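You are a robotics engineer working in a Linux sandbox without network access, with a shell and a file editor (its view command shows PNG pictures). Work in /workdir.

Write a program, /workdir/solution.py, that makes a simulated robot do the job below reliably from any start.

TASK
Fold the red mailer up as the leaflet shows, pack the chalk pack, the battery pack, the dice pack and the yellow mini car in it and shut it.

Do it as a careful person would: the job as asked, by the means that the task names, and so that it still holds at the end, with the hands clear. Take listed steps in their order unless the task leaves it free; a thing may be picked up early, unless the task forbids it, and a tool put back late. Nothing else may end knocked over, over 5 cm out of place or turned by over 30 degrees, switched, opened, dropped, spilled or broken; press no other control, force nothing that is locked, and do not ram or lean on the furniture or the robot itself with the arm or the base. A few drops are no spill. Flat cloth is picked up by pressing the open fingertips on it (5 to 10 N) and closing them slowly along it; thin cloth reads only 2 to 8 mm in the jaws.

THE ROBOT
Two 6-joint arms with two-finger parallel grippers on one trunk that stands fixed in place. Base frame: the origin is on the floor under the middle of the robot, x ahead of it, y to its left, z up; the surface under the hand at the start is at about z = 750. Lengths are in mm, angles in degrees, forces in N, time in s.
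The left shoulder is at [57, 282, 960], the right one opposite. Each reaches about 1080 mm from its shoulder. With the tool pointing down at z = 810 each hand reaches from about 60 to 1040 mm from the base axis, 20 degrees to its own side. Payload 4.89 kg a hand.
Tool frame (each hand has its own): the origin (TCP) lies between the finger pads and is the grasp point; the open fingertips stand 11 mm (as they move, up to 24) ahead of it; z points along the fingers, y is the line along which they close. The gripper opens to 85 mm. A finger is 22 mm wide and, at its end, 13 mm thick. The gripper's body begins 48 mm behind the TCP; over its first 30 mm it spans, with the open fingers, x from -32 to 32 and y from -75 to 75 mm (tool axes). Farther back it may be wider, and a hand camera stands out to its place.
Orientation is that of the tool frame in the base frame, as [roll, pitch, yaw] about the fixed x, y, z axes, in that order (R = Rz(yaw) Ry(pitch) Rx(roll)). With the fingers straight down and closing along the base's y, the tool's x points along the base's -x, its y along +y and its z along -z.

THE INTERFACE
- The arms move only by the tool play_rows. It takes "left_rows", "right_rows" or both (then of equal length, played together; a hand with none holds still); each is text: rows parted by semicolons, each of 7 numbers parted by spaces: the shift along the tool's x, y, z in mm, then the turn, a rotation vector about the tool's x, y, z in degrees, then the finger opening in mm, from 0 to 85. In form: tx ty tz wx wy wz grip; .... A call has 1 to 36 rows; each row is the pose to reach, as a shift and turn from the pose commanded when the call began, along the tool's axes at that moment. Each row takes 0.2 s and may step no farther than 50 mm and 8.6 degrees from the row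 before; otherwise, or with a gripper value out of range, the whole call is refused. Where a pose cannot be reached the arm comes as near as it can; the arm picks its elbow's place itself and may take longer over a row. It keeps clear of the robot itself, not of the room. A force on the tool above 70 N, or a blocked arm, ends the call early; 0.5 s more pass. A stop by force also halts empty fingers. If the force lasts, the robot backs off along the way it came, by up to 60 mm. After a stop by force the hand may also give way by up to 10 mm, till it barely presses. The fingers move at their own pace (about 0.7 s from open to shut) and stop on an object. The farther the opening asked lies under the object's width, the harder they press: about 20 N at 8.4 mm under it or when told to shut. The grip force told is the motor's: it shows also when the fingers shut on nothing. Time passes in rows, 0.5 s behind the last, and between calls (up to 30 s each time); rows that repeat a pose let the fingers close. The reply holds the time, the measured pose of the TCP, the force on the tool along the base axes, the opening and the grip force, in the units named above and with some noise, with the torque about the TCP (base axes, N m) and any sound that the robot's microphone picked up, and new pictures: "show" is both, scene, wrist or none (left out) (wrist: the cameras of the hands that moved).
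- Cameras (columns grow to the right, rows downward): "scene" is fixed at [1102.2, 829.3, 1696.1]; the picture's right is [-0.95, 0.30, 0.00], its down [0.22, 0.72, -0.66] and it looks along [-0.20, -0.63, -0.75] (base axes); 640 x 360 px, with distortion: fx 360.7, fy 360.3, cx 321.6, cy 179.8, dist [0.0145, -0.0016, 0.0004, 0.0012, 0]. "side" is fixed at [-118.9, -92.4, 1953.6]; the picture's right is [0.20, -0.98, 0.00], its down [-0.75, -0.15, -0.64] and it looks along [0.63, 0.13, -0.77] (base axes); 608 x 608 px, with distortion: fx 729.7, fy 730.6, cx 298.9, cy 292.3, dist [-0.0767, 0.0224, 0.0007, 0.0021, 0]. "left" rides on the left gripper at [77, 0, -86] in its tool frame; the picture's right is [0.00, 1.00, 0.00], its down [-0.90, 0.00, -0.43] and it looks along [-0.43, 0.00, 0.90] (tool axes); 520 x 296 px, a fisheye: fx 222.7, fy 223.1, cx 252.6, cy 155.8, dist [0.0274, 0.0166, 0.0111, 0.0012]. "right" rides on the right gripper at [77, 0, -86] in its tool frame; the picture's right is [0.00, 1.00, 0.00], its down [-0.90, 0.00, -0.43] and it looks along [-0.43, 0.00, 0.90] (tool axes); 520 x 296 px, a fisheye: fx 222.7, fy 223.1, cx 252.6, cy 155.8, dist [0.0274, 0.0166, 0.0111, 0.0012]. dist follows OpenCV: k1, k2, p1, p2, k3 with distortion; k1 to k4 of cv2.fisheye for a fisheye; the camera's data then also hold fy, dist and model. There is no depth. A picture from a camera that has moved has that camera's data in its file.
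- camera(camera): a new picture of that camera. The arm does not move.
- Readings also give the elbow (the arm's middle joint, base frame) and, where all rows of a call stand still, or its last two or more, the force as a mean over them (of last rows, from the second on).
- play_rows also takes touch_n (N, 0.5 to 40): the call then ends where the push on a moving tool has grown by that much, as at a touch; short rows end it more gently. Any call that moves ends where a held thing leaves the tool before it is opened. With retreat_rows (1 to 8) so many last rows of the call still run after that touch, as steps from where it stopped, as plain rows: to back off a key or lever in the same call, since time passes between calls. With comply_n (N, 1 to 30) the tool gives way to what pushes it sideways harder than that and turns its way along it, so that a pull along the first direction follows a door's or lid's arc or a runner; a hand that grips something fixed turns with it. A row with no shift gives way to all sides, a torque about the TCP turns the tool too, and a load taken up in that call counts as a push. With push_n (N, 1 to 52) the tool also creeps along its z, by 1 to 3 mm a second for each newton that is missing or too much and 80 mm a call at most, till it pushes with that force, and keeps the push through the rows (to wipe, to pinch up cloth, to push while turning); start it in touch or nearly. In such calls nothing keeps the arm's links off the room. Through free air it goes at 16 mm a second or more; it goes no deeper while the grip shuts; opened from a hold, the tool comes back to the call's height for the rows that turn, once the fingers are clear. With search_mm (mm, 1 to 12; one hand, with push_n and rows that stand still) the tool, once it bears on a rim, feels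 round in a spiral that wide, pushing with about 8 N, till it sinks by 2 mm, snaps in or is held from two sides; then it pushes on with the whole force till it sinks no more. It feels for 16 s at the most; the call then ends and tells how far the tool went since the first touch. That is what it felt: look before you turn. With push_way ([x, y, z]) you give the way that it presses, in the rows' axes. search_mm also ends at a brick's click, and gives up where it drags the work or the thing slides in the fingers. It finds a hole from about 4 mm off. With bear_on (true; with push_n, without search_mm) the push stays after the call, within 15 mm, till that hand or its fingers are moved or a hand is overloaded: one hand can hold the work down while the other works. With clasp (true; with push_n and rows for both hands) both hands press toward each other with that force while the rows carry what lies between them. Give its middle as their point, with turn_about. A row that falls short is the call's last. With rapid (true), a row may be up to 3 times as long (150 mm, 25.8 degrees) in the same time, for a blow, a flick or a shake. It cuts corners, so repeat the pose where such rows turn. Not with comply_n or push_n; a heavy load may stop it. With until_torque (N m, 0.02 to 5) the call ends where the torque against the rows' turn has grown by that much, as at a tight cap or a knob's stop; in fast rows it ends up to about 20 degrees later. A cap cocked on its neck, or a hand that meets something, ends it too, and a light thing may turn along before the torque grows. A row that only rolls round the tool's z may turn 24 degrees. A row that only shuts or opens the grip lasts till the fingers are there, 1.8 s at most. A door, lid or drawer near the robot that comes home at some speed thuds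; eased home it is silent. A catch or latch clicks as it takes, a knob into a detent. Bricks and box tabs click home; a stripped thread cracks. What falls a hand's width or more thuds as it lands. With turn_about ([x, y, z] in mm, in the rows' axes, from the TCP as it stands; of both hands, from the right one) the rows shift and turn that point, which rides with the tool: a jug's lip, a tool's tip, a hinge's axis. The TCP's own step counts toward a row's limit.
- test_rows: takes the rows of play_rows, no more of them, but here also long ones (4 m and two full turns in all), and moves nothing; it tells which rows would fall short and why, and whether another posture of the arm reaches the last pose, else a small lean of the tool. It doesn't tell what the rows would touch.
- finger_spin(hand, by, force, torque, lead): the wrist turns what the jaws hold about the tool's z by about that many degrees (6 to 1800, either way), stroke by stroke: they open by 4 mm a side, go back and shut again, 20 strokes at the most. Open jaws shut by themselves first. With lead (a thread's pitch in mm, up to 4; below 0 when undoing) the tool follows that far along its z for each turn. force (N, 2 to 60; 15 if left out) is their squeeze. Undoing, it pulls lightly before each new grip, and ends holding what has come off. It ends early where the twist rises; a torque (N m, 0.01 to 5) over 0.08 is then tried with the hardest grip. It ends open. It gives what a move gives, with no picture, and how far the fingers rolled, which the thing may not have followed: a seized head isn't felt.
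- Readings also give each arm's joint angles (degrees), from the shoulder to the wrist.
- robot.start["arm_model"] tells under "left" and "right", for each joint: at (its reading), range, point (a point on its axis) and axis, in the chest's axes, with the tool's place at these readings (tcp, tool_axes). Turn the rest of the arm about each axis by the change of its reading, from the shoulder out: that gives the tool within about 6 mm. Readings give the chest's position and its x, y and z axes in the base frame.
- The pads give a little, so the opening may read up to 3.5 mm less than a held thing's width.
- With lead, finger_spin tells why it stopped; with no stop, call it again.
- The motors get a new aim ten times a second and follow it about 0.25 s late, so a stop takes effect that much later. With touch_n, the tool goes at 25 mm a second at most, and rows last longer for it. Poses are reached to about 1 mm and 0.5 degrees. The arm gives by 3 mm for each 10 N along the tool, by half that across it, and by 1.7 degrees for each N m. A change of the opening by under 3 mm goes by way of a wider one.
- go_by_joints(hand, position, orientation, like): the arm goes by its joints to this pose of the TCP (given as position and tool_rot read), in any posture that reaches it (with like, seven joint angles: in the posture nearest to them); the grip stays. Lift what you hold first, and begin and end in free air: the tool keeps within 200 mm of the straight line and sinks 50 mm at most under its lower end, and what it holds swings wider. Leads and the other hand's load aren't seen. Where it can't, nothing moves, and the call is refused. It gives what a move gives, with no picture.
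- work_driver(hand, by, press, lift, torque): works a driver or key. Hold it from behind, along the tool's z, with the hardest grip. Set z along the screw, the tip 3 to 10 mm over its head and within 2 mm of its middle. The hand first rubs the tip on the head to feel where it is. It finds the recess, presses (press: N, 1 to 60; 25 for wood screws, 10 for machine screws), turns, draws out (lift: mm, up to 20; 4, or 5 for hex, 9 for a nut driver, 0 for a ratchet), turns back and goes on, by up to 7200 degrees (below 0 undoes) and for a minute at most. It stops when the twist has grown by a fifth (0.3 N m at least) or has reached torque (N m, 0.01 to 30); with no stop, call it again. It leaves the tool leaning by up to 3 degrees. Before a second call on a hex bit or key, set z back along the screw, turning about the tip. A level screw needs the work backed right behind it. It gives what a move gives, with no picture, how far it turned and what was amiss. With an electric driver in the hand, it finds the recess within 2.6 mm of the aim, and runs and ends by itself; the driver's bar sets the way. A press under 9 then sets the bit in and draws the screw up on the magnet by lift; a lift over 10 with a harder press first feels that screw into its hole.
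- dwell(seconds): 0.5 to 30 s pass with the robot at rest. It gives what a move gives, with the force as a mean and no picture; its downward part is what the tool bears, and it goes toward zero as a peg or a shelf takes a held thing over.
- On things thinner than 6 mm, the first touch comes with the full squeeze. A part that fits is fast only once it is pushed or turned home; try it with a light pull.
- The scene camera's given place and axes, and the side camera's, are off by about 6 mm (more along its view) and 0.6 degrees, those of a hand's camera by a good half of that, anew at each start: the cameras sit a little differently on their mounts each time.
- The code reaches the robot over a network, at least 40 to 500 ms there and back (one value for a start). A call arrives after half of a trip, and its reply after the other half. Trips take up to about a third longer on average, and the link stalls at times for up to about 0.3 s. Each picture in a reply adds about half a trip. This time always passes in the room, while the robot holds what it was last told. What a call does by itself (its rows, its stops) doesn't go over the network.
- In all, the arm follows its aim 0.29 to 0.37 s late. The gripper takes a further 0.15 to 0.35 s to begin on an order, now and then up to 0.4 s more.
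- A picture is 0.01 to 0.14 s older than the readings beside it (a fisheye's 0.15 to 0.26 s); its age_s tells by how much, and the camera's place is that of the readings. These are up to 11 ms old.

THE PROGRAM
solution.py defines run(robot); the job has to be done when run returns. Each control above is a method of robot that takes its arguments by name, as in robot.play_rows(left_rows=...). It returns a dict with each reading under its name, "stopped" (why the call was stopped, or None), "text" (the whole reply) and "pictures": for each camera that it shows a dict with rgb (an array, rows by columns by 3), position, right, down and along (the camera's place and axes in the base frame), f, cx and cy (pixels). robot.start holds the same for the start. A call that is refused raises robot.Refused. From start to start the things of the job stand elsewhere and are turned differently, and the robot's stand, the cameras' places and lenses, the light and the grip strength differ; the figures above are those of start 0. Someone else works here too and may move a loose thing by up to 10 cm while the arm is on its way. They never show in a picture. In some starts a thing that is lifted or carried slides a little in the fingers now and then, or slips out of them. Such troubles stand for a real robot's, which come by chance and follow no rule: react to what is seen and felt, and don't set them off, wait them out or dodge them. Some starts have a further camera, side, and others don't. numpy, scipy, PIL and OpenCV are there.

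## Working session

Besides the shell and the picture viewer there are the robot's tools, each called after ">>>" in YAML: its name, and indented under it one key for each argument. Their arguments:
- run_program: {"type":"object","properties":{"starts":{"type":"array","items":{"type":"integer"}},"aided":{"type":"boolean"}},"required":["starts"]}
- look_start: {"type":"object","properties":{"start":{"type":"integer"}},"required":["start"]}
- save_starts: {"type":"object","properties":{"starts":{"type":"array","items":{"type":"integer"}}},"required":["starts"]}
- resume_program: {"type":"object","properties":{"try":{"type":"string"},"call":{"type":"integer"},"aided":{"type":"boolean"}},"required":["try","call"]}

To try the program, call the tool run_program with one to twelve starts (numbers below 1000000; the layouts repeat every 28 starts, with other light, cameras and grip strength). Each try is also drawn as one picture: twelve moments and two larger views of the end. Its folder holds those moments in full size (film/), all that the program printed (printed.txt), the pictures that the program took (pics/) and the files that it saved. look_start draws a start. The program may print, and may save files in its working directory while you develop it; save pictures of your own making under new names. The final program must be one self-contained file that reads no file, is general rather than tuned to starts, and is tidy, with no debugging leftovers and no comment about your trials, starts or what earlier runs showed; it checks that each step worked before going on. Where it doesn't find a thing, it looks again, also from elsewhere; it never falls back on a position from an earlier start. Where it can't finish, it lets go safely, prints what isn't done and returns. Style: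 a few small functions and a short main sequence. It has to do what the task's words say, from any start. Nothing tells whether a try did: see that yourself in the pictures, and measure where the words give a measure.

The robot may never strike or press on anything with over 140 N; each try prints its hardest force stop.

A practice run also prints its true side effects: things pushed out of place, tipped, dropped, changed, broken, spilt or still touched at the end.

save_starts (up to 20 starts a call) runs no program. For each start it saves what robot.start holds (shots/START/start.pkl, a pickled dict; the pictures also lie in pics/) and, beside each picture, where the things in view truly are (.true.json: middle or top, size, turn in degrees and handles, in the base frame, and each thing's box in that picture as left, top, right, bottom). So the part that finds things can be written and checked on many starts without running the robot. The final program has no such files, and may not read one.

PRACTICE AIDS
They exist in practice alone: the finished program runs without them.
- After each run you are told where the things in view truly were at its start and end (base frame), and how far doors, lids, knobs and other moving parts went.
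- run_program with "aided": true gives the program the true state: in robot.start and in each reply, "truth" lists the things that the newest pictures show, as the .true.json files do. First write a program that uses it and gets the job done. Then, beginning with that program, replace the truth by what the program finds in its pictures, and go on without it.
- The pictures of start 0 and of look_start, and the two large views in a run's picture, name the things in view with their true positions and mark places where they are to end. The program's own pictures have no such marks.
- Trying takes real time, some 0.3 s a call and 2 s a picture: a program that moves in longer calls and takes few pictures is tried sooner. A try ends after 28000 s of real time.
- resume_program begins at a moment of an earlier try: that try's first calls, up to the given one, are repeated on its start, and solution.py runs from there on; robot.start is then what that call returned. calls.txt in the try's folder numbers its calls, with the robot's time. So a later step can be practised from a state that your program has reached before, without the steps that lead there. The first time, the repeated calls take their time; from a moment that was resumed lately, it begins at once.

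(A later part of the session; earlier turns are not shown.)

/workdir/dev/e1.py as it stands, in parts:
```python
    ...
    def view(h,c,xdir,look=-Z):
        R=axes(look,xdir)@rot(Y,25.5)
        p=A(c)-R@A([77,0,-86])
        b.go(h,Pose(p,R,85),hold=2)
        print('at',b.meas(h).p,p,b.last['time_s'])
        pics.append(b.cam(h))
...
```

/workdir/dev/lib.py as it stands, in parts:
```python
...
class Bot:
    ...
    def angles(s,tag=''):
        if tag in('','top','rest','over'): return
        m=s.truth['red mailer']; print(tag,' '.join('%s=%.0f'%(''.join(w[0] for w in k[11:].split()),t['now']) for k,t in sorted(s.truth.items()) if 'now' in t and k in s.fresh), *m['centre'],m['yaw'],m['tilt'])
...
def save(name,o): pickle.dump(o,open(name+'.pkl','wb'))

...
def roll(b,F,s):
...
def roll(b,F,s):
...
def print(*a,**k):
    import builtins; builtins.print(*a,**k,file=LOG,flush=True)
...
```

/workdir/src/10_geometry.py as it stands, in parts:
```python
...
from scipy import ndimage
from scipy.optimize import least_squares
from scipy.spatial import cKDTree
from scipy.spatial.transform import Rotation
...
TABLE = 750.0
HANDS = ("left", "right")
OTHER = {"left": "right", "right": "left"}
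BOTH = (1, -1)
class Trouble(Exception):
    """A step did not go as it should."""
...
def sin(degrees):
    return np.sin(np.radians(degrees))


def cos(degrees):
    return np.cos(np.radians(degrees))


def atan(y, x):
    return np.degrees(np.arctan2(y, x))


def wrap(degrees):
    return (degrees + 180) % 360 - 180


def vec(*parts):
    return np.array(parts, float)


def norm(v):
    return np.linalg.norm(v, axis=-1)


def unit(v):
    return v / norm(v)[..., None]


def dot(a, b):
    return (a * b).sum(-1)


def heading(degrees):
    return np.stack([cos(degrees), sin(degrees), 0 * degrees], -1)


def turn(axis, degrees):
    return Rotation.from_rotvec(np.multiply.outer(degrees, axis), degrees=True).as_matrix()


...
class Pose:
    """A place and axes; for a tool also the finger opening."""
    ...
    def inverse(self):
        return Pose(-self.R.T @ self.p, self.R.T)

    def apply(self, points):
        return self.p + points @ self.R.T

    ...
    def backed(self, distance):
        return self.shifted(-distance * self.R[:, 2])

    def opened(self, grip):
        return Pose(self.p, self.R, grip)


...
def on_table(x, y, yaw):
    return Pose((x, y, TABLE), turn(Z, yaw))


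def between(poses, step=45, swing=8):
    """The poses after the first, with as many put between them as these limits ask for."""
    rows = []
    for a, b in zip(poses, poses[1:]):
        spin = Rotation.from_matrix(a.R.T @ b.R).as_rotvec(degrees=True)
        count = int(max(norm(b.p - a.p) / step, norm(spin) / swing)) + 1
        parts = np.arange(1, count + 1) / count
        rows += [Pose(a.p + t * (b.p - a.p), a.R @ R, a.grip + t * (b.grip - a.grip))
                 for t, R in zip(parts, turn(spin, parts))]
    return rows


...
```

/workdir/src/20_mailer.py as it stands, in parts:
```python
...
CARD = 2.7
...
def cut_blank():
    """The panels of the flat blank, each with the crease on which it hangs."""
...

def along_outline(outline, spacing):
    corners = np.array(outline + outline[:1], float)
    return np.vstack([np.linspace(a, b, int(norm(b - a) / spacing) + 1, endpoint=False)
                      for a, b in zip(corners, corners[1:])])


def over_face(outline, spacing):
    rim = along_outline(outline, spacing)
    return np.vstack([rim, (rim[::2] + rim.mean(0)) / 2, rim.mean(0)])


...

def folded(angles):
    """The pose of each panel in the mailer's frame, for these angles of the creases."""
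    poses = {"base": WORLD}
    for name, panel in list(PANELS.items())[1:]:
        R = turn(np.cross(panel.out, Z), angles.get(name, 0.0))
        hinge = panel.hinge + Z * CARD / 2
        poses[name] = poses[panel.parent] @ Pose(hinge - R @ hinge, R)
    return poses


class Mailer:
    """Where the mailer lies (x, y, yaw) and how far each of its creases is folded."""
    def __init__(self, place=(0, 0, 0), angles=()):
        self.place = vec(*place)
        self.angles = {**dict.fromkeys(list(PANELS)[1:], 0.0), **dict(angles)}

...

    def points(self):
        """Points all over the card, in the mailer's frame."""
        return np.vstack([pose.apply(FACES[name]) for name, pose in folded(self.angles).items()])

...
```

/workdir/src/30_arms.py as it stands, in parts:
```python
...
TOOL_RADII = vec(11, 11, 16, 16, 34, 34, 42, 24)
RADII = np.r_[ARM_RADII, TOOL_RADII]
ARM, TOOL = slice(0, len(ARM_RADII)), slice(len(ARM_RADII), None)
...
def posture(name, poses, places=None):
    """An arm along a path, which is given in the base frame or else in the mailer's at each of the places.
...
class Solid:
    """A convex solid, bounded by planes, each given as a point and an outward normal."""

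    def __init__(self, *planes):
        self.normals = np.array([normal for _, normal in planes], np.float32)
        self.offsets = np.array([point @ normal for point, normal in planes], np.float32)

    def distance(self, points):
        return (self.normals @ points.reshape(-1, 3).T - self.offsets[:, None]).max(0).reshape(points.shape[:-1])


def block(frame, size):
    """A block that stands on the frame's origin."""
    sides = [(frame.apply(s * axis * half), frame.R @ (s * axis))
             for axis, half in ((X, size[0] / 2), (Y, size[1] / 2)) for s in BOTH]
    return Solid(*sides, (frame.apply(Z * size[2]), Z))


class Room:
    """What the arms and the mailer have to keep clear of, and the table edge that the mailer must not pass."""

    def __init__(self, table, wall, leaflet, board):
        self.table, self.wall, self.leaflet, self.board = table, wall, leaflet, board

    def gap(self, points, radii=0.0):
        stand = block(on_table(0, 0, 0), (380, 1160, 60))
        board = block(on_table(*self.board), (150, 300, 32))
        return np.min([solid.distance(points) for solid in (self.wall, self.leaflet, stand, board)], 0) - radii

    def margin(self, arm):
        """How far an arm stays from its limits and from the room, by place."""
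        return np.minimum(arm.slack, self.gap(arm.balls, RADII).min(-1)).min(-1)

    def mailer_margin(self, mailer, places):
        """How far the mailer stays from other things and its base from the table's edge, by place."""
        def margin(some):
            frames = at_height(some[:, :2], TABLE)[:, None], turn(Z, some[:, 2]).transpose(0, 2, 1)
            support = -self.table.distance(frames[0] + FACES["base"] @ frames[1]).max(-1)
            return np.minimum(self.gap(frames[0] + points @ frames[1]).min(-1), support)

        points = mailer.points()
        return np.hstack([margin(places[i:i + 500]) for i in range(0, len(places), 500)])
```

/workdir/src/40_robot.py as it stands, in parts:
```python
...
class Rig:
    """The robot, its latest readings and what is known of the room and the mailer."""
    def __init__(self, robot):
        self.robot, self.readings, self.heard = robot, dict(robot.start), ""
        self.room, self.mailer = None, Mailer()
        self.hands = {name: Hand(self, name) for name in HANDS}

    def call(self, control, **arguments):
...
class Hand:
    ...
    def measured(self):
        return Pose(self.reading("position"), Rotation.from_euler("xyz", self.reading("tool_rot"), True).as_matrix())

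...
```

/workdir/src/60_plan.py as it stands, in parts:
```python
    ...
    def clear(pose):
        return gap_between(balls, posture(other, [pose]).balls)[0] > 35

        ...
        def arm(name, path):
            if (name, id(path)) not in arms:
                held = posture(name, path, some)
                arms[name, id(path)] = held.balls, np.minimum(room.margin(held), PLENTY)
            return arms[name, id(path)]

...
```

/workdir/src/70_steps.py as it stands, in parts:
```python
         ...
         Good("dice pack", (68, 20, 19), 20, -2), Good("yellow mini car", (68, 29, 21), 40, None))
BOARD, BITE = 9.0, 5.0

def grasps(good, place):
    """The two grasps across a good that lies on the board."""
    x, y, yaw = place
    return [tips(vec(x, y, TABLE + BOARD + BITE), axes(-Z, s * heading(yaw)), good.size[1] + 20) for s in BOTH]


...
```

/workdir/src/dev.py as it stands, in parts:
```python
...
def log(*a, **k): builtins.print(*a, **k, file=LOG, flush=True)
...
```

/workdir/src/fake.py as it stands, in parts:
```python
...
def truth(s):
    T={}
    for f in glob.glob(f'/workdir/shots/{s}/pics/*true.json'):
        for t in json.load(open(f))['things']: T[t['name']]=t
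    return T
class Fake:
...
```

```bash
cd /workdir/src; cat > 50_seeing.py <<'E'

# ---------------------------------------------------------------- pictures

class View:
    """One picture: how it maps to space, where it is red and where the robot or the leaflet hides things."""

    sights = {}

    def __init__(self, rig, camera, picture):
        self.camera, self.lens, self.mount = camera, picture, rig.mounts[camera]
        self.given = Pose(picture["position"], np.c_[picture["right"], picture["down"], picture["along"]])
        rgb = cv2.GaussianBlur(picture["rgb"].astype(np.float32), (0, 0), .6) + 2
        pixels = rgb[::4, ::4].reshape(-1, 3)
        grey = pixels[pixels.max(1) < 1.5 * pixels.min(1)]
        self.rgb = rgb / np.median(grey[grey.sum(1) >= np.median(grey.sum(1))], 0)
        r, g, b = self.rgb.transpose(2, 0, 1)
        self.redness = r - (g + b) / 2
        red = (r > 1.5 * g) & (r > 1.5 * b) & (g < 1.35 * b)
        self.hidden = self.robot_mask(rig)
        dark = cv2.dilate(((self.rgb.max(2) < .4) & ~red).astype(np.uint8), np.ones((3, 3))) > 0
        self.card = np.where(red, 1, np.where(self.hidden | dark, 0, -1)).astype(np.float32)
        if rig.room:
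            self.mask_leaflet(rig.room.leaflet)

    @property
    def pose(self):
        return self.given @ Pose(self.mount[:3], turn(self.mount[3:], 1.0))

    def project(self, points):
        x, y, z = np.moveaxis(self.pose.inverse().apply(points), -1, 0)
        k = self.lens["dist"]
        if self.lens["model"] == "fisheye":
            radius = np.hypot(x, y) + 1e-9
            angle = np.arctan2(radius, z)
            scale = angle * np.polyval([*k[::-1], 1], angle * angle) / radius
            u, v = x * scale, y * scale
        else:
            x, y = np.clip(np.array([x, y]) / np.maximum(z, 1), -2, 2)
            square = x * x + y * y
            scale = np.polyval([k[4], k[1], k[0], 1], square) + 2 * (k[2] * y + k[3] * x)
            u, v = x * scale + k[3] * square, y * scale + k[2] * square
        return np.stack([self.lens["f"] * u + self.lens["cx"], self.lens["fy"] * v + self.lens["cy"]], -1)

    def rays(self):
        """The direction in which each pixel looks."""
        if self.camera not in self.sights:
            lens, (rows, columns) = self.lens, np.indices(self.rgb.shape[:2])
            flat = np.stack([(columns - lens["cx"]) / lens["f"], (rows - lens["cy"]) / lens["fy"]], -1)
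            undistort = cv2.fisheye.undistortPoints if lens["model"] == "fisheye" else cv2.undistortPoints
            flat = undistort(flat.reshape(-1, 1, 2), np.eye(3), np.array(lens["dist"], float)).reshape(flat.shape)
            self.sights[self.camera] = unit(np.dstack([flat, np.ones(rows.shape)])).astype(np.float32)
        return self.sights[self.camera] @ self.pose.R.T.astype(np.float32)

    def robot_mask(self, rig):
        rays, hidden = self.rays(), np.zeros(self.rgb.shape[:2], bool)
        for name, hand in rig.hands.items():
            balls = posture(name, [hand.measured().opened(min(hand.opening, 85))]).balls[0, 0] - self.pose.p
            shown = zip(balls, RADII + 12) if name != self.camera else zip(balls[TOOL][:4], TOOL_RADII + 3)
            for ball, radius in shown:
                hidden |= rays @ ball.astype(np.float32) > np.sqrt(max(0, ball @ ball - radius ** 2))
        return hidden

    def mask_leaflet(self, leaflet):
        x, y = pierce(leaflet_sheet(leaflet), self.pose.p, self.rays())
        self.card[(abs(x) < SHEET[0] / 2 + 8) & (abs(y) < SHEET[1] / 2 + 8)] = 0

    def sample(self, image, points):
        """What a map of this picture holds where it shows the points."""
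        return read_off(image, self.project(points))


def read_off(image, pixels):
    return ndimage.map_coordinates(image, np.moveaxis(pixels[..., ::-1], -1, 0), order=1)


def pierce(plane, eye, rays):
    """Where rays from the eye meet the xy plane of a pose, in its axes; far out where they miss it."""
    eye, rays = plane.inverse().apply(eye), rays @ plane.R
    reach = -eye[2] / np.where(rays[..., 2] * eye[2] < 0, rays[..., 2], -1e-9 * eye[2])
    return eye[0] + reach * rays[..., 0], eye[1] + reach * rays[..., 1]


def best_place(score, around, span, step):
    """The place (x, y, yaw) that scores best and its score: first on a grid, then on finer ones."""
    span, step = vec(*span), vec(*step)
    for _ in range(3):
        offsets = [np.arange(-(half // stride), half // stride + 1) * stride for half, stride in zip(span, step)]
        places = around + np.array(list(itertools.product(*offsets)))
        scores = np.hstack([score(places[i:i + 1000]) for i in range(0, len(places), 1000)])
        around, span, step = places[scores.argmax()], np.minimum(span, step * 1.01), step / 3
    return around, scores.max()


def contrast(view, image, inner, outer, limit):
    """A score for places: by how much a map is higher at the inner points of a thing than at the outer ones."""
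    def score(places):
        inside, outside = (view.sample(image, placed(points, places)) for points in (inner, outer))
        return np.clip(np.where(inside * outside == 0, 0, inside - outside), -limit, limit).mean(-1) / limit
    return score


def rim_pairs(size, gaps):
    """Points just inside and just outside the rim of a rectangle."""
    rim, out = rim_of([(s * size[0] / 2, t * size[1] / 2) for s, t in ((1, 1), (-1, 1), (-1, -1), (1, -1))], 40)
    return (np.vstack([rim + s * gap * out for gap in gaps]) for s in (-1, 1))


# ---------------------------------------------------------------- finding the room

def find_blank(view):
    """The place of the flat blank: the largest red patch on the plane of the table, within the arms' reach."""
    grid = np.stack(np.meshgrid(np.arange(100, 1100, 5.), np.arange(-900, 900, 5.), TABLE), -1)[:, :, 0]
    patches, count = ndimage.label(view.sample(view.card, grid) > 0)
    if not count:
        raise Trouble("nothing red is in view")
    middle = grid[patches == np.bincount(patches.ravel())[1:].argmax() + 1].mean(0)
    place, score = best_place(overlap([view], Mailer()), vec(*middle[:2], 0), (120, 120, 180), (15, 15, 9))
    if score < .6:
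        raise Trouble("no flat blank is in view")
    return place


def find_table(view, blank):
    """The place of the table's front edge: dark before it, and a bluer wall a table's depth behind it."""
    line = np.arange(-500, 500, 20)[:, None] * X
    plain = (view.card < 1) & ~view.hidden
    light = np.log(view.rgb.sum(2)) * plain
    blue = np.log(view.rgb[..., 2] / view.rgb[..., 0]) * plain
    edge = contrast(view, light, np.vstack([line + 6 * Y, line + 16 * Y]), np.vstack([line - 6 * Y, line - 16 * Y]), .25)
    wall = contrast(view, blue, line + (DEPTH + 25) * Y, line + (DEPTH - 25) * Y, .06)

    def place(guesses):
        return np.c_[blank[:2] - guesses[:, :1] * heading(guesses[:, 2] + 90)[:, :2], guesses[:, 2]]

    facing = atan(blank[1], blank[0]) - 90
    guess = best_place(lambda guesses: edge(place(guesses)) + wall(place(guesses)) / 2,
                       vec(DEPTH / 2, 0, facing), (DEPTH / 2 - 30, 0, 90), (9, 1, 1.5))[0]
    return place(guess[None])[0]


def on_the_table(table, score, step):
    """The place on the table that scores best, and its score."""
    def place(guesses):
        return np.c_[placed(at_height(guesses[:, :2], 0), table[None])[0, :, :2], guesses[:, 2] + table[2]]

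    guess, best = best_place(lambda guesses: score(place(guesses)), vec(0, DEPTH / 2, 0), (800, DEPTH / 2 - 40, step[2]),
                             (step[0], step[0], step[1]))
    return place(guess[None])[0], best


def find_leaflet(view, table, blank):
    """The place of the leaflet, whose paper is warmer in colour than wall and table."""
    warm = np.clip(np.log(view.rgb[..., 0] / view.rgb[..., 2]), -.1, .2) + 1
    warm[shows(view, Mailer(blank), view.rays()) | view.hidden] = 0
    inner, outer = (LEANING_SHEET.apply(points) for points in rim_pairs(SHEET, (6, 22)))
    place, score = on_the_table(table, contrast(view, warm, inner, outer, .1), (24, 7, 35))
    if score < .3:
        raise Trouble("the leaflet is not in view")
    return place


def board_score(view):
    r, g, b = view.rgb.transpose(2, 0, 1)
    wood = np.where(view.hidden | (view.card > 0), 0, 1 + (g > 1.2 * b) * (r > g) * 1.0)
    return contrast(view, wood, *(points + BOARD[2] * Z for points in rim_pairs(BOARD, (6, 20))), 1)


def find_room(view):
    blank = find_blank(view)
    table = find_table(view, blank)
    leaflet = find_leaflet(view, table, blank)
    view.mask_leaflet(leaflet)
    board, score = on_the_table(table, board_score(view), (24, 12, 90))
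    if score < .3:
        raise Trouble("the board is not in view")
    return Room(table, leaflet, board), Mailer(find_blank(view))


# ---------------------------------------------------------------- measuring the mailer

def overlap(views, mailer):
    """A score for places: how much of the mailer would lie where the pictures are red."""
    points = mailer.points()[::3]
    return lambda places: np.mean([view.sample(view.card, placed(points, places)).mean(-1) for view in views], 0)


def faces_toward(view, mailer):
    """The pose of that face of each panel which the camera sees."""
    frame, eye = mailer.frame, view.pose.p
    poses = {name: frame @ pose for name, pose in folded(mailer.angles).items()}
    return {name: pose.backed(-CARD * ((eye - pose.p) @ pose.R[:, 2] > 0)) for name, pose in poses.items()}


def shows(view, mailer, rays, names=PANELS):
    """Which of the rays meet one of these panels."""
    met, eye, faces = np.zeros(rays.shape[:-1], bool), view.pose.p, faces_toward(view, mailer)
    for name in names:
        spots = np.stack([*pierce(faces[name], eye, rays), np.ones(met.shape)], -1)
        met |= (spots @ BOUNDS[name].T).max(-1) < 0
    return met
E
python3 - <<'E'
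import re
s=open('10_geometry.py').read()
s=s.replace('''def between(poses''','''def placed(points, places):
    """The points of a thing that stands on the table, for each of the places (x, y, yaw)."""
    return at_height(places[:, :2], TABLE)[:, None] + points @ turn(Z, -places[:, 2])


def at_height(points, z):
    return np.c_[points, np.full(len(points), z)]


def rim_of(outline, spacing):
    """Points along the sides of a polygon, and the outward direction at each."""
    corners = at_height(np.array(outline, float), 0)
    ahead = np.roll(corners, -1, 0)
    sense = np.sign(np.cross(corners, ahead)[:, 2].sum())
    points, outward = [], []
    for a, b in zip(corners, ahead):
        count = int(norm(b - a) / spacing) + 1
        points += [a + (b - a) * (i + .5) / count for i in range(count)]
        outward += [sense * np.cross(unit(b - a), Z)] * count
    return np.array(points), np.array(outward)


def between(poses''')
s=s.replace("from scipy.optimize import least_squares\nfrom scipy.spatial import cKDTree","from scipy.spatial import ConvexHull, cKDTree")
open('10_geometry.py','w').write(s)
s=open('20_mailer.py').read()
i=s.index('def along_outline'); j=s.index('def folded')
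s=s[:i]+'''def over_face(outline):
    rim = np.vstack([at_height(np.array(outline), 0), rim_of(outline, 30)[0]])
    return np.vstack([rim, (rim[::2] + rim.mean(0)) / 2, rim.mean(0)]) + Z * CARD / 2


def carried_by(name):
    """The panels that move when this one is folded."""
    return [name] + [far for near, panel in PANELS.items() if panel.parent == name for far in carried_by(near)]


PANELS = cut_blank()
CREASES = list(PANELS)[1:]
FACES = {name: over_face(panel.outline) for name, panel in PANELS.items()}
RIMS = {name: rim_of(panel.outline, 7) for name, panel in PANELS.items()}
BOUNDS = {name: ConvexHull(panel.outline).equations for name, panel in PANELS.items()}


'''+s[j:]
s=s.replace('''    for name, panel in list(PANELS.items())[1:]:
        R = turn(np.cross(panel.out, Z), angles.get(name, 0.0))
        hinge = panel.hinge + Z * CARD / 2
        poses[name] = poses[panel.parent] @ Pose(hinge - R @ hinge, R)
''','''    turns = turn(np.cross([PANELS[name].out for name in CREASES], Z) * [[angles[name]] for name in CREASES], 1.0)
    for name, R in zip(CREASES, turns):
        hinge = PANELS[name].hinge + Z * CARD / 2
        poses[name] = poses[PANELS[name].parent] @ Pose(hinge - R @ hinge, R)
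''').replace("dict.fromkeys(list(PANELS)[1:], 0.0)","dict.fromkeys(CREASES, 0.0)")
open('20_mailer.py','w').write(s)
s=open('30_arms.py').read()
i=s.index('class Room')
s=s[:i]+'''DEPTH, SHEET, BOARD = 600, (420, 297), (150, 300, 9)
LEANING_SHEET = Pose(SHEET[1] / 2 * vec(0, sin(30), cos(30)), turn(X, 60))


def leaflet_sheet(place):
    return on_table(*place) @ LEANING_SHEET


class Room:
    """The places of the table's front edge, the leaflet and the board, and what has to keep clear of them."""

    def __init__(self, table, leaflet, board):
        self.table, self.leaflet, self.board = table, leaflet, board

    def solids(self):
        table, sheet = on_table(*self.table), leaflet_sheet(self.leaflet)
        tent = block(on_table(*self.leaflet) @ Pose(130 * Y, np.eye(3)), (SHEET[0], 260, 260))
        return (Solid((table.apply(DEPTH * Y), -table.R[:, 1])), Solid(*tent.planes, (sheet.p, sheet.R[:, 2])),
                block(on_table(0, 0, 0), (380, 1160, 60)), block(on_table(*self.board), (*BOARD[:2], 32)))

    def gap(self, points, radii=0.0):
        return np.min([solid.distance(points) for solid in self.solids()], 0) - radii

    def support(self, points):
        """How far points lie within the table's front edge and between the things that stand on it."""
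        x, y, _ = np.moveaxis(on_table(*self.table).inverse().apply(points), -1, 0)
        ends = on_table(*self.table).inverse().apply(at_height(np.array([self.leaflet[:2], self.board[:2]]), TABLE))[:, 0]
        return np.minimum(y, np.minimum(x - ends.min() + 80, ends.max() + 80 - x))

    def margin(self, arm):
        """How far an arm stays from its limits and from the room, by place."""
        return np.minimum(arm.slack, self.gap(arm.balls, RADII).min(-1)).min(-1)

    def mailer_margin(self, mailer, places):
        """How far the mailer stays from other things and its base from the table's edge, by place."""
        def margin(some):
            return np.minimum(self.gap(placed(points, some)).min(-1), self.support(placed(FACES["base"], some)).min(-1))

        points = mailer.points()
        return np.hstack([margin(places[i:i + 500]) for i in range(0, len(places), 500)])
'''
s=s.replace("    def __init__(self, *planes):\n","    def __init__(self, *planes):\n        self.planes = planes\n")
open('30_arms.py','w').write(s)
s=open('40_robot.py').read()
s=s.replace("        self.room, self.mailer = None, Mailer()\n","        self.room, self.mailer = None, Mailer()\n        self.mounts = {camera: np.zeros(6) for camera in CAMERAS}\n")
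open('40_robot.py','w').write(s)
s=open('10_geometry.py').read()
s=s.replace('OTHER = {','CAMERAS = ("scene", *HANDS)\nOTHER = {')
open('10_geometry.py','w').write(s)
s=open('70_steps.py').read()
s=s.replace("BOARD, BITE = 9.0, 5.0","BITE = 5.0").replace("TABLE + BOARD + BITE","TABLE + BOARD[2] + BITE")
open('70_steps.py','w').write(s)
E
cat > /workdir/dev/load.py <<'E'
import glob,sys,pickle,json,time
sys.path.insert(0,'/workdir/src')
exec(''.join(open(f).read() for f in sorted(glob.glob('/workdir/src/[1-9]*.py'))))
from fake import Fake,truth
np.set_printoptions(precision=1, suppress=True, linewidth=200)
def sheet(T,C,f='/workdir/pics/s.png'):
    h=max(t.shape[0] for t in T); w=max(t.shape[1] for t in T)
    T=[np.pad(t,((0,h-t.shape[0]),(0,w-t.shape[1]),(0,0))) for t in T]
    while len(T)%C: T.append(T[0]*0)
    cv2.imwrite(f,np.vstack([np.hstack(T[i:i+C]) for i in range(0,len(T),C)])[...,::-1])
def img(v): return np.ascontiguousarray(np.clip(255*(v.rgb*.55)**.8,0,255).astype(np.uint8))
def dots(im,uv,c,k=1):
    for u,w in np.reshape(uv,(-1,2)):
        if abs(u)<1e4 and abs(w)<1e4: cv2.circle(im,(int(round((u+.5)*k*8-4)),int(round((w+.5)*k*8-4))),6,c,-1,cv2.LINE_AA,3)
E
cd ../dev; cat > t_room.py <<'E'
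from load import *
T=[];R={}
S=[int(a) for a in sys.argv[1:]] or sorted(int(p.split('/')[-1]) for p in glob.glob('../shots/*'))
for s in S:
    View.sights.clear(); f=Fake(s); rig=Rig(f); t0=time.time(); v=View(rig,'scene',f.start['pictures']['scene']); t=truth(s)
    try: room,m=find_room(v)
    except Trouble as e: print(s,e); continue
    tm=t['red mailer']; tb=t['goods board']; R[s]=(room.table,room.leaflet,room.board)
    n=heading(room.table[2]+90)[:2]
    print(s,'%.1fs'%(time.time()-t0),'blank err',m.place[:2]-tm['centre'][:2],'%.1f'%wrap(m.place[2]-tm['yaw']),'table %.0f %.1f'%(n@room.table[:2],room.table[2]),'leaf',room.leaflet.round(),'board err',room.board[:2]-tb['centre'][:2],'%.1f'%(wrap(2*(room.board[2]-tb['yaw']))/2))
pickle.dump(R,open('rooms.pkl','wb'))
E
python3 t_room.py
```

```text
0 2.4s blank err [-4.7  4.7] 0.0 table 292 -135.3 leaf [1236.  300. -135.] board err [ 0.6 13.2] 0.4
1 2.2s blank err [ 3.5 -5.9] 0.0 table 263 -134.1 leaf [1100.  283. -137.] board err [  2.8 -18.9] 0.9
2 2.2s blank err [  4.4 -15.2] 0.0 table 215 -87.9 leaf [528. 969. -93.] board err [ 0.8 -7.9] 1.1
3 2.2s blank err [ -8.1 -14.6] 0.0 table 252 -135.1 leaf [1149.  265. -130.] board err [ -9.7 -12.5] 0.9
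4 2.3s blank err [ -7.8 -13.3] 0.0 table 145 -135.7 leaf [1105.  413. -143.] board err [ -6.3 -15.5] -0.3
5 2.2s blank err [  2.3 -13.8] 0.0 table 265 -134.4 leaf [1145.  259. -129.] board err [  4.1 -10.7] -0.4
6 2.3s blank err [8.  7.6] 1.0 table 341 -135.9 leaf [1206.  176. -134.] board err [14.2 14.8] 0.4
7 2.5s blank err [-12.2 -39.3] 0.0 table 214 -135.0 leaf [1159.  344. -127.] board err [-20.5 -51.2] -1.0
8 2.3s blank err [-1.1 -6.1] 0.0 table 243 -135.3 leaf [1109.  277. -154.] board err [3.8 1.7] -0.6
9 2.3s blank err [ 87.5 -51.2] -126.0 table 236 -135.7 leaf [1085.  309. -133.] board err [ 8.9 19.1] 0.3
10 2.9s blank err [ 88.9 -25.5] -128.0 table 315 -136.1 leaf [1214.  247. -129.] board err [ 9.9 48.2] 1.9
11 2.2s blank err [20.9 -7.7] -1.0 table 221 -90.5 leaf [574. 969. -93.] board err [17.3 -5.5] -1.8
12 2.7s blank err [1.9 0.9] 1.0 table 201 -90.0 leaf [552. 964. -81.] board err [1.5 6.5] 0.7
13 3.1s blank err [14.2 -4.4] 1.0 table 258 -135.2 leaf [1209.  403. -138.] board err [19.6 -4. ] 0.8
14 3.1s blank err [-3.3 -5. ] 0.0 table 200 -89.3 leaf [504. 914. -95.] board err [-7.5  7.2] -0.3
15 2.7s blank err [-15.1  10. ] -1.0 table 137 -138.0 leaf [1153.  358. -134.] board err [-16.7  14.2] -0.3
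16 2.7s blank err [ 99.3 -19.8] -131.0 table 290 -135.1 leaf [1159.  243. -132.] board err [10.5 31.7] 0.6
17 3.0s blank err [-0.3  5.2] 0.0 table 197 -134.9 leaf [1084.  375. -140.] board err [-0.1 14.3] -0.9
18 4.2s blank err [18.7 26.4] -3.0 table 196 -134.4 leaf [1105.  384. -145.] board err [16.6 27.6] -1.1
19 4.4s blank err [  8.6 -14.9] 0.0 table 275 -134.1 leaf [1108.  285. -149.] board err [ 14.  -13.5] 0.2
20 4.1s blank err [-3.7 -8.3] 0.0 table 353 -135.3 leaf [1164.  215. -133.] board err [-5.9 -0.5] -0.3
21 4.3s blank err [ -7.  -22.1] 0.0 table 160 -134.4 leaf [1114.  372. -138.] board err [ -9.6 -27.5] 3.3
22 4.0s blank err [ -3.8 -20.1] 0.0 table 259 -134.8 leaf [1082.  274. -139.] board err [ -4.7 -20. ] -1.4
23 4.0s blank err [-12.9 -13.5] -1.0 table 152 -135.1 leaf [1128.  432. -138.] board err [-14.9 -11.8] -0.5
24 3.8s blank err [5.3 2.1] 0.0 table 246 -135.6 leaf [1129.  334. -136.] board err [15.8 14.9] 0.4
25 3.8s blank err [ -8.1 -13.1] 0.0 table 293 -135.6 leaf [1186.  312. -139.] board err [-7.2 -8.8] 0.4
26 3.4s blank err [11.4 20.2] -5.0 table 224 -135.7 leaf [1187.  324. -131.] board err [-1.8 32. ] -1.7
27 3.8s blank err [ 8.7 -4.2] 0.0 table 203 -135.5 leaf [1123.  367. -135.] board err [12.3 -0.5] 0.1
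28 4.5s blank err [-8.2 -1. ] 0.0 table 307 -133.3 leaf [1223.  297. -133.] board err [-5.2  4.2] -0.3
29 3.5s blank err [9.2 6.5] 1.0 table 248 -135.6 leaf [1095.  298. -136.] board err [17.1 19.9] -0.6Traceback (most recent call last):
  File "/workdir/dev/t_room.py", line 8, in <module>
    tm=t['red mailer']; tb=t['goods board']; R[s]=(room.table,room.leaflet,room.board)
                           ~^^^^^^^^^^^^^^^
KeyError: 'goods board'
```

```bash
cd /workdir/src; python3 - <<'E'
s=open('20_mailer.py').read()
i=s.index('def over_face'); j=s.index('def carried_by')
s=s[:i]+s[j:]
i=s.index('FACES = {'); j=s.index('def folded')
s=s[:i]+'''RIMS = {name: rim_of(panel.outline, 7) for name, panel in PANELS.items()}
BOUNDS = {name: ConvexHull(panel.outline).equations for name, panel in PANELS.items()}
LATTICE = np.array(list(itertools.product(np.arange(-216, 217, 24), np.arange(-102, 277, 24), [1.0])))
INSIDES = {name: LATTICE[(LATTICE @ bounds.T).max(1) < 0] for name, bounds in BOUNDS.items()}
FACES = {name: np.vstack([INSIDES[name], RIMS[name][0][::5], at_height(panel.outline, 1)]) for name, panel in PANELS.items()}


'''+s[j:]
s=s.replace('''    def points(self):
        """Points all over the card, in the mailer's frame."""
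        return np.vstack([pose.apply(FACES[name]) for''','''    def points(self, which=FACES):
        """Points all over the card, in the mailer's frame."""
        return np.vstack([pose.apply(which[name]) for''')
open('20_mailer.py','w').write(s)
s=open('50_seeing.py').read()
s=s.replace("mailer.points()[::3]","mailer.points(INSIDES)")
s+='''

def outline_errors(view, mailer, reach):
    """Points of the mailer's outline that the view shows, each with its panel and how far off the seen edge is.

    Also gives, for each point, by how much a shift of it would lessen that error.  Errors are in
    multiples of what is usual.
    """
    faces = faces_toward(view, mailer)
    points = np.vstack([faces[name].apply(RIMS[name][0]) for name in PANELS])
    outward = np.vstack([RIMS[name][1] @ faces[name].R.T for name in PANELS])
    panel = np.repeat(np.arange(len(PANELS)), [len(RIMS[name][0]) for name in PANELS])
    normals = np.array([face.R[:, 2] for face in faces.values()])[panel]
    pixels = view.project(points)
    slopes = np.stack([view.project(points + axis) - pixels for axis in (X, Y, Z)], 1)
    across = unit(dot(slopes.swapaxes(1, 2), np.cross(normals, outward)[:, None])[:, ::-1] * (1, -1) + 1e-9)
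    slopes = dot(slopes, across[:, None])
    sense = np.sign(dot(slopes, outward))[:, None]
    across, slopes = across * sense, slopes * sense

    def beside(offsets):
        return pixels[:, None] + across[:, None] * offsets[..., None]

    probes = beside(np.maximum(1, norm(slopes))[:, None] * vec(-1.5, 1.5, 4))
    rays = np.stack([read_off(part, probes) for part in view.rays().transpose(2, 0, 1)], -1)
    outlined = (shows(view, mailer, rays) == (True, False, False)).all(1) & (norm(rays).min(1) > .9)
    offsets = np.arange(-reach, reach + .1, .5)
    red = read_off(view.card, beside(offsets)) > .5
    ends = np.where(red[:, :-1] & ~red[:, 1:], abs(offsets[:-1]), np.inf)
    around = offsets[ends.argmin(1), None] + np.linspace(-2.5, 2.5, 11)
    card, redness = read_off(view.card, beside(around)), read_off(view.redness, beside(around))
    good = outlined & np.isfinite(ends.min(1)) & (card[:, :2].min(1) > .9) & (card[:, -2:].max(1) < -.9)
    share = (redness - redness[:, -1:]) / np.maximum(redness[:, :1] - redness[:, -1:], .02)
    errors = around[:, 0] + .5 * share.clip(0, 1.1).sum(1) - .25
    usual = np.hypot(.6, .7 * norm(slopes))
    return points[good], panel[good], (errors / usual)[good], (slopes / usual[:, None])[good]


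def linearised(view, mailer, reach):
    """Outline errors, and how they change with the place, the creases and the mounts of the cameras."""
    points, panel, errors, slopes = outline_errors(view, mailer, reach)
    frame, poses, camera = mailer.frame, folded(mailer.angles), view.pose

    def turning(axis, pivot):
        return dot(slopes, np.cross(np.radians(axis), points - pivot))

    columns = [slopes[:, 0], slopes[:, 1], turning(Z, frame.p)]
    for name in CREASES:
        pose, moved = frame @ poses[name], np.isin(panel, [list(PANELS).index(far) for far in carried_by(name)])
        columns.append(moved * turning(pose.R @ np.cross(PANELS[name].out, Z), pose.apply(PANELS[name].hinge + Z * CARD / 2)))
    mount = np.array([*(-slopes @ axis for axis in camera.R.T), *(-turning(axis, camera.p) for axis in camera.R.T)])
    columns += [column * (name == view.camera) for name in CAMERAS for column in mount]
    return errors, np.array(columns).T


def fit_outline(views, mailer, doubt, mounts=None, reaches=(8, 5, 3, 3)):
    """Move the mailer till its outline lies on the pictures' red edges; tells how many points agree.

    The doubt says how far each crease may be off.  Mounts that are given are set right in the same go.
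    """
    mount_doubt = np.hstack([vec(6, 6, 9, .6, .6, .6) * (1 if name == "scene" else .55) for name in CAMERAS])
    spread = np.r_[40, 40, 15, [doubt[name] for name in CREASES], mount_doubt * (1 if mounts else 1e-4)]
    gone = np.zeros(len(spread))
    for reach in reaches:
        errors, slopes = (np.concatenate(parts) for parts in zip(*(linearised(view, mailer, reach) for view in views)))
        step, weights = 0 * gone, np.ones(len(errors))
        for scale in (4, 2, 1, 1, 1):
            weighted = slopes.T * weights / 4
            step = np.linalg.solve(weighted @ slopes + np.diag(spread ** -2.), weighted @ errors - gone / spread ** 2)
            weights = 1 / (1 + ((errors - slopes @ step) / scale) ** 2) ** 2
        gone += step
        mailer.place = mailer.place + step[:3]
        mailer.angles = {name: mailer.angles[name] + change for name, change in zip(CREASES, step[3:])}
        for name, change in zip(CAMERAS if mounts else (), step[-18:].reshape(3, 6)):
            mounts[name] += change
    return weights.sum()
'''
open('50_seeing.py','w').write(s)
E
cd ../dev; cat > rec.py <<'E'
from load import *
import os
class Rec:
    def __init__(s,run):
        s.dir=f'/workdir/runs/{run}'; s.looks=pickle.load(open(s.dir+'/looks.pkl','rb')); s.start=int(run.split('start')[1])
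        s.files={c:sorted(glob.glob(f'{s.dir}/pics/*_{c}.png'),key=lambda f:int(os.path.basename(f).split('_')[0]))[1:] for c in CAMERAS}
        View.sights.clear(); s.rig=Rig(Fake(s.start if os.path.exists(f'/workdir/shots/{s.start}') else s.start%28))
    def pic(s,i,c):
        f=s.files[c][i]; p=json.load(open(f[:-4]+'.json')); p['rgb']=cv2.imread(f)[...,::-1]; p['model']=p.get('model','radial'); return p
    def views(s,i,cams=CAMERAS):
        for n,(p,R,g) in s.looks[i]['aims'].items(): s.rig.readings.update({n+'_position':p,n+'_tool_rot':Rotation.from_matrix(R).as_euler('xyz',True),n+'_opening':g})
        return [View(s.rig,c,s.pic(i,c)) for c in cams]
    def true(s,i):
        T=s.looks[i]['truth']; t=T['red mailer']
        return Mailer([*t['centre'][:2],t['yaw']],{n:T['red mailer '+n]['now'] for n in CREASES if 'red mailer '+n in T})
def overlay(v,m,k=1.4,reach=4):
    im=img(v); im[v.card==0]=im[v.card==0]*.6+np.array([0,0,90]); im=cv2.resize(im,None,fx=k,fy=k,interpolation=cv2.INTER_CUBIC)
    F=faces_toward(v,m); 
    for n in PANELS: dots(im,v.project(F[n].apply(RIMS[n][0][::2])),(255,255,255),k)
    p,_,e,_=outline_errors(v,m,reach); dots(im,v.project(p[abs(e)<1.5]),(0,255,0),k); dots(im,v.project(p[abs(e)>=1.5]),(255,255,0),k); return im
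def short(angles): return ' '.join('%s=%.0f' % (''.join(w[0] for w in k.split()), v) for k, v in angles.items() if abs(v) > 1.5)
E
cat > t_cal.py <<'E'
from rec import *
for run in sys.argv[1:]:
    r=Rec(run); rig=r.rig; rig.room,rig.mailer=find_room(r.views(0,['scene'])[0]); m=rig.mailer; flat=dict.fromkeys(CREASES,.01)
    V=r.views(1)+[r.views(i,['left'])[0] for i in (2,3)]+[r.views(i,['right'])[0] for i in (4,5)]
    m.place=best_place(overlap(V[1:],m),m.place,(60,60,8),(10,10,4))[0]; print('coarse',m.place,'true',r.true(1).place)
    t=time.time(); print(fit_outline(V,m,flat,rig.mounts,(14,10,8,5,3,3)),m.place,time.time()-t,{k:v.round(2).tolist() for k,v in rig.mounts.items()})
    for v in V: e=outline_errors(v,m,3)[2]; print(v.camera,len(e),'%.2f %.2f'%(np.median(e),np.median(abs(e))),end='; ')
    print()
sheet([overlay(v,m) for v in V[:1]+V[2:]],2)
E
python3 t_cal.py 043_start75 044_start47 044_start19 043_start19
```

```text
coarse [ 690.    69.5 -167.3] true [ 685.   70. -166.]
927.150620885854 [ 685.7   70.5 -166.4] 1.6123075485229492 {'scene': [3.37, -1.61, 7.34, -0.01, 0.31, -0.04], 'left': [-1.27, 0.81, -3.75, -0.1, 0.0, 0.4], 'right': [0.31, -1.74, 2.57, -0.44, 0.3, 0.09]}
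scene 233 0.09 0.28; left 224 0.10 0.34; right 205 -0.06 0.35; left 199 0.28 0.62; left 188 -0.08 0.43; right 198 0.13 0.53; right 194 0.02 0.43; 
coarse [ 689.4   72.3 -166.4] true [ 685.   70. -166.]
906.2997667193171 [ 685.7   69.9 -166.3] 2.038370132446289 {'scene': [0.86, -2.38, 9.67, 0.01, -0.08, -0.13], 'left': [-0.96, -1.32, 2.87, 0.01, 0.15, 0.1], 'right': [3.42, -2.34, 4.01, -0.2, 0.23, 0.34]}
scene 230 0.16 0.31; left 224 0.14 0.33; right 206 -0.07 0.40; left 199 0.22 0.62; left 189 0.00 0.49; right 198 0.45 0.57; right 193 0.03 0.44; 
coarse [ 685.4   70.4 -165.4] true [ 685.   70. -166.]
918.5553485466144 [ 684.9   69.4 -166.4] 1.713261365890503 {'scene': [3.95, 1.26, -4.39, -0.16, 0.5, 0.34], 'left': [-2.82, 1.8, 3.73, -0.13, -0.2, 0.17], 'right': [2.7, -1.01, 0.06, -0.28, 0.29, 0.03]}
scene 229 -0.02 0.27; left 220 0.12 0.34; right 210 -0.14 0.37; left 188 -0.03 0.44; left 178 0.14 0.48; right 199 0.17 0.53; right 200 0.01 0.47; 
coarse [ 687.6   70.4 -166.3] true [ 685.   70. -166.]
905.1272647863887 [ 684.9   69.4 -166.4] 1.7056934833526611 {'scene': [3.99, 1.31, -4.52, -0.16, 0.5, 0.36], 'left': [-2.52, 1.37, 3.67, -0.21, -0.25, 0.17], 'right': [2.51, -1.1, 0.12, -0.29, 0.31, 0.04]}
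scene 228 -0.03 0.27; left 220 0.08 0.36; right 209 -0.15 0.39; left 189 0.16 0.53; left 182 0.04 0.48; right 199 0.02 0.54; right 197 0.10 0.40; 
```

View /workdir/pics/s.png

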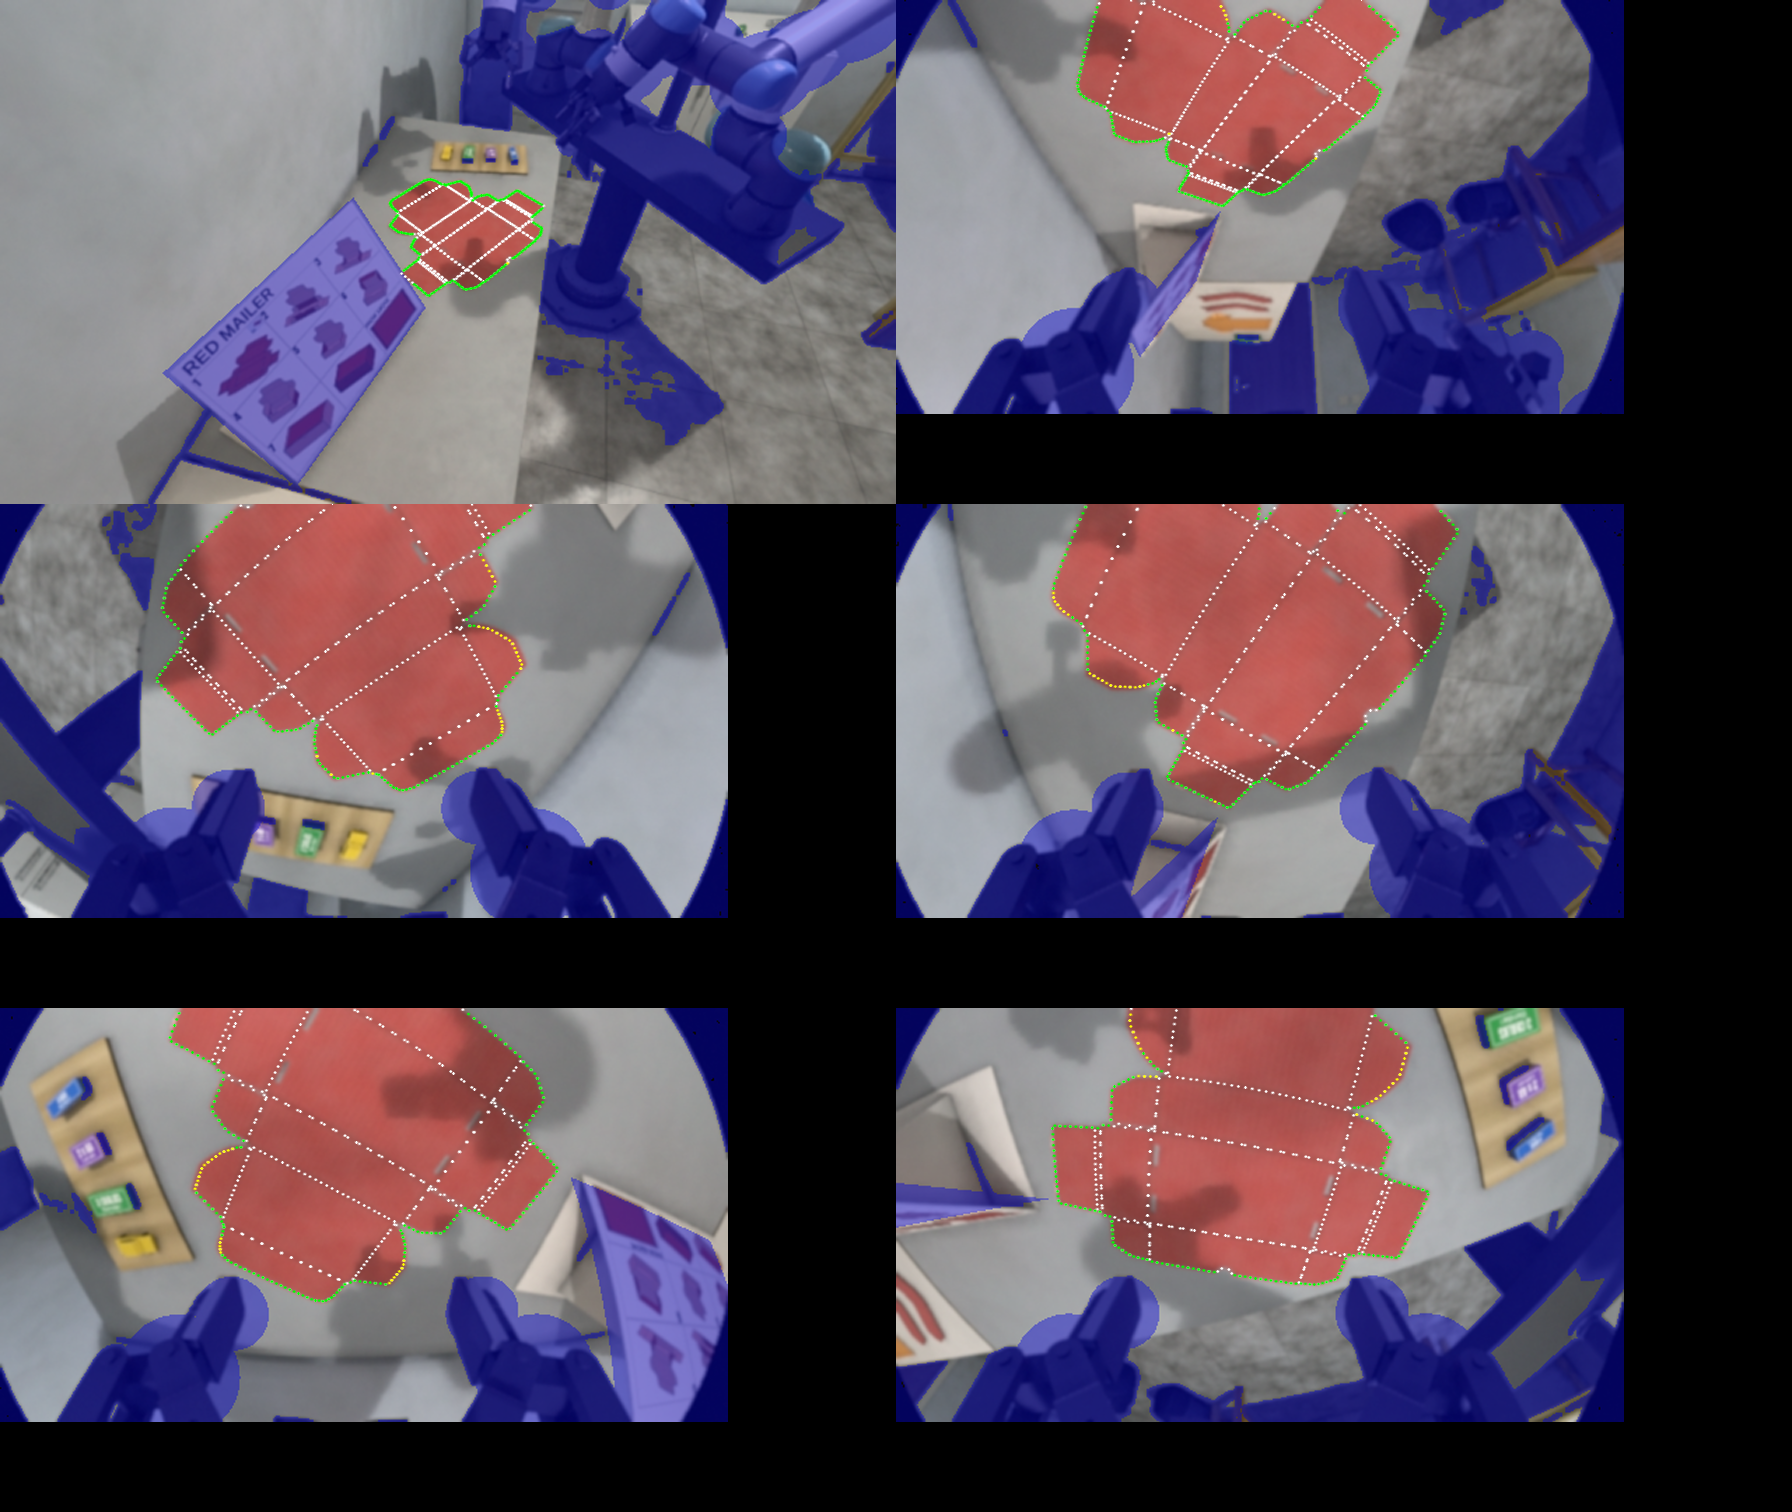

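```bash
cd /workdir/dev; cat > t_out.py <<'E'
from rec import *
xs,ys=np.meshgrid(np.arange(0,240,.25),np.arange(290,-125,-.25)); acc=0; wt=0
for run in ('043_start75','044_start47','044_start19','043_start19'):
    r=Rec(run); rig=r.rig; rig.room,rig.mailer=find_room(r.views(0,['scene'])[0]); m=rig.mailer; flat=dict.fromkeys(CREASES,.01)
    V=r.views(1)+[r.views(i,['left'])[0] for i in (2,3)]+[r.views(i,['right'])[0] for i in (4,5)]
    m.place=best_place(overlap(V[1:],m),m.place,(60,60,8),(10,10,4))[0]
    n=fit_outline(V,m,flat,rig.mounts,(14,10,8,5,3,3)); print(n,m.place.round(2).tolist(),[round(float(np.median(abs(outline_errors(v,m,3)[2]))),2) for v in V])
    for v in V[3:]:
        red=(v.card>0).astype(np.float32); core=cv2.erode(red,np.ones((5,5)))
        lvl=cv2.GaussianBlur(v.redness*core,(0,0),3)/(cv2.GaussianBlur(core,(0,0),3)+1e-6); share=np.where(cv2.dilate(red,np.ones((5,5)))>0,np.clip(v.redness/np.maximum(lvl,.1),0,1.1),0)
        for s in BOTH:
            P=m.frame.apply(np.stack([s*xs,ys,xs*0+CARD],-1)); w=v.sample(cv2.erode(abs(v.card),np.ones((5,5)),borderValue=0),P)*(300/norm(P-v.pose.p))**4
            acc=acc+w*v.sample(share,P); wt=wt+w
A=acc/(wt+1e-9); np.save('outl.npy',A)
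im=cv2.cvtColor(np.clip(A*200,0,255).astype(np.uint8),cv2.COLOR_GRAY2RGB)
for n,p in PANELS.items(): cv2.polylines(im,[np.round(np.array([(x*4,(290-y)*4) for x,y in p.outline])).astype(np.int32)],True,(255,0,0))
c=max(cv2.findContours((A>.5).astype(np.uint8),0,1)[0],key=len); q=cv2.approxPolyDP(c,1.6,True)[:,0]; print([(round(x/4,1),round(290-y/4,1)) for x,y in q.tolist()])
sheet([im[:830],im[830:]],2)
E
python3 t_out.py
```

```text
927.150620885854 [685.69, 70.48, -166.38] [0.28, 0.34, 0.35, 0.62, 0.43, 0.53, 0.43]
906.2997667193171 [685.66, 69.86, -166.27] [0.31, 0.33, 0.4, 0.62, 0.49, 0.57, 0.44]
918.5553485466144 [684.86, 69.35, -166.4] [0.27, 0.34, 0.37, 0.44, 0.48, 0.53, 0.47]
905.1272647863887 [684.86, 69.44, -166.41] [0.27, 0.36, 0.39, 0.53, 0.48, 0.54, 0.4]
[(0.0, 276.2), (0.0, -104.2), (4.8, -105.5), (8.0, -108.2), (12.2, -113.8), (16.0, -114.8), (93.0, -114.8), (97.2, -114.2), (102.8, -112.5), (126.2, -110.8), (146.8, -99.8), (150.8, -95.8), (151.2, -94.0), (151.5, -69.2), (151.2, -66.0), (149.5, -61.0), (150.2, -58.8), (152.0, -58.0), (159.8, -57.0), (163.0, -54.5), (166.0, -53.2), (218.8, -50.8), (222.0, -50.0), (223.8, -48.8), (224.8, -46.2), (226.8, -35.8), (226.8, -23.2), (225.0, -16.0), (224.8, 1.8), (225.0, 16.0), (226.5, 23.5), (226.5, 36.8), (225.0, 41.8), (224.2, 47.5), (222.8, 49.2), (218.2, 50.5), (166.0, 53.0), (158.8, 57.0), (151.8, 57.5), (149.8, 58.2), (149.0, 60.0), (150.8, 63.2), (151.5, 66.2), (151.5, 92.8), (150.5, 96.2), (147.8, 98.8), (128.5, 109.5), (124.0, 110.8), (102.8, 112.2), (97.0, 115.8), (96.8, 117.0), (97.8, 118.0), (108.8, 123.5), (118.2, 131.5), (123.8, 137.5), (130.0, 145.8), (138.8, 159.8), (141.0, 166.5), (141.0, 195.2), (139.8, 199.0), (136.0, 201.5), (97.2, 215.2), (93.5, 217.5), (91.2, 222.2), (88.2, 225.5), (87.2, 227.5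), (86.2, 257.5), (84.8, 263.0), (81.0, 269.0), (78.0, 271.8), (73.8, 274.2), (65.0, 276.2)]
```

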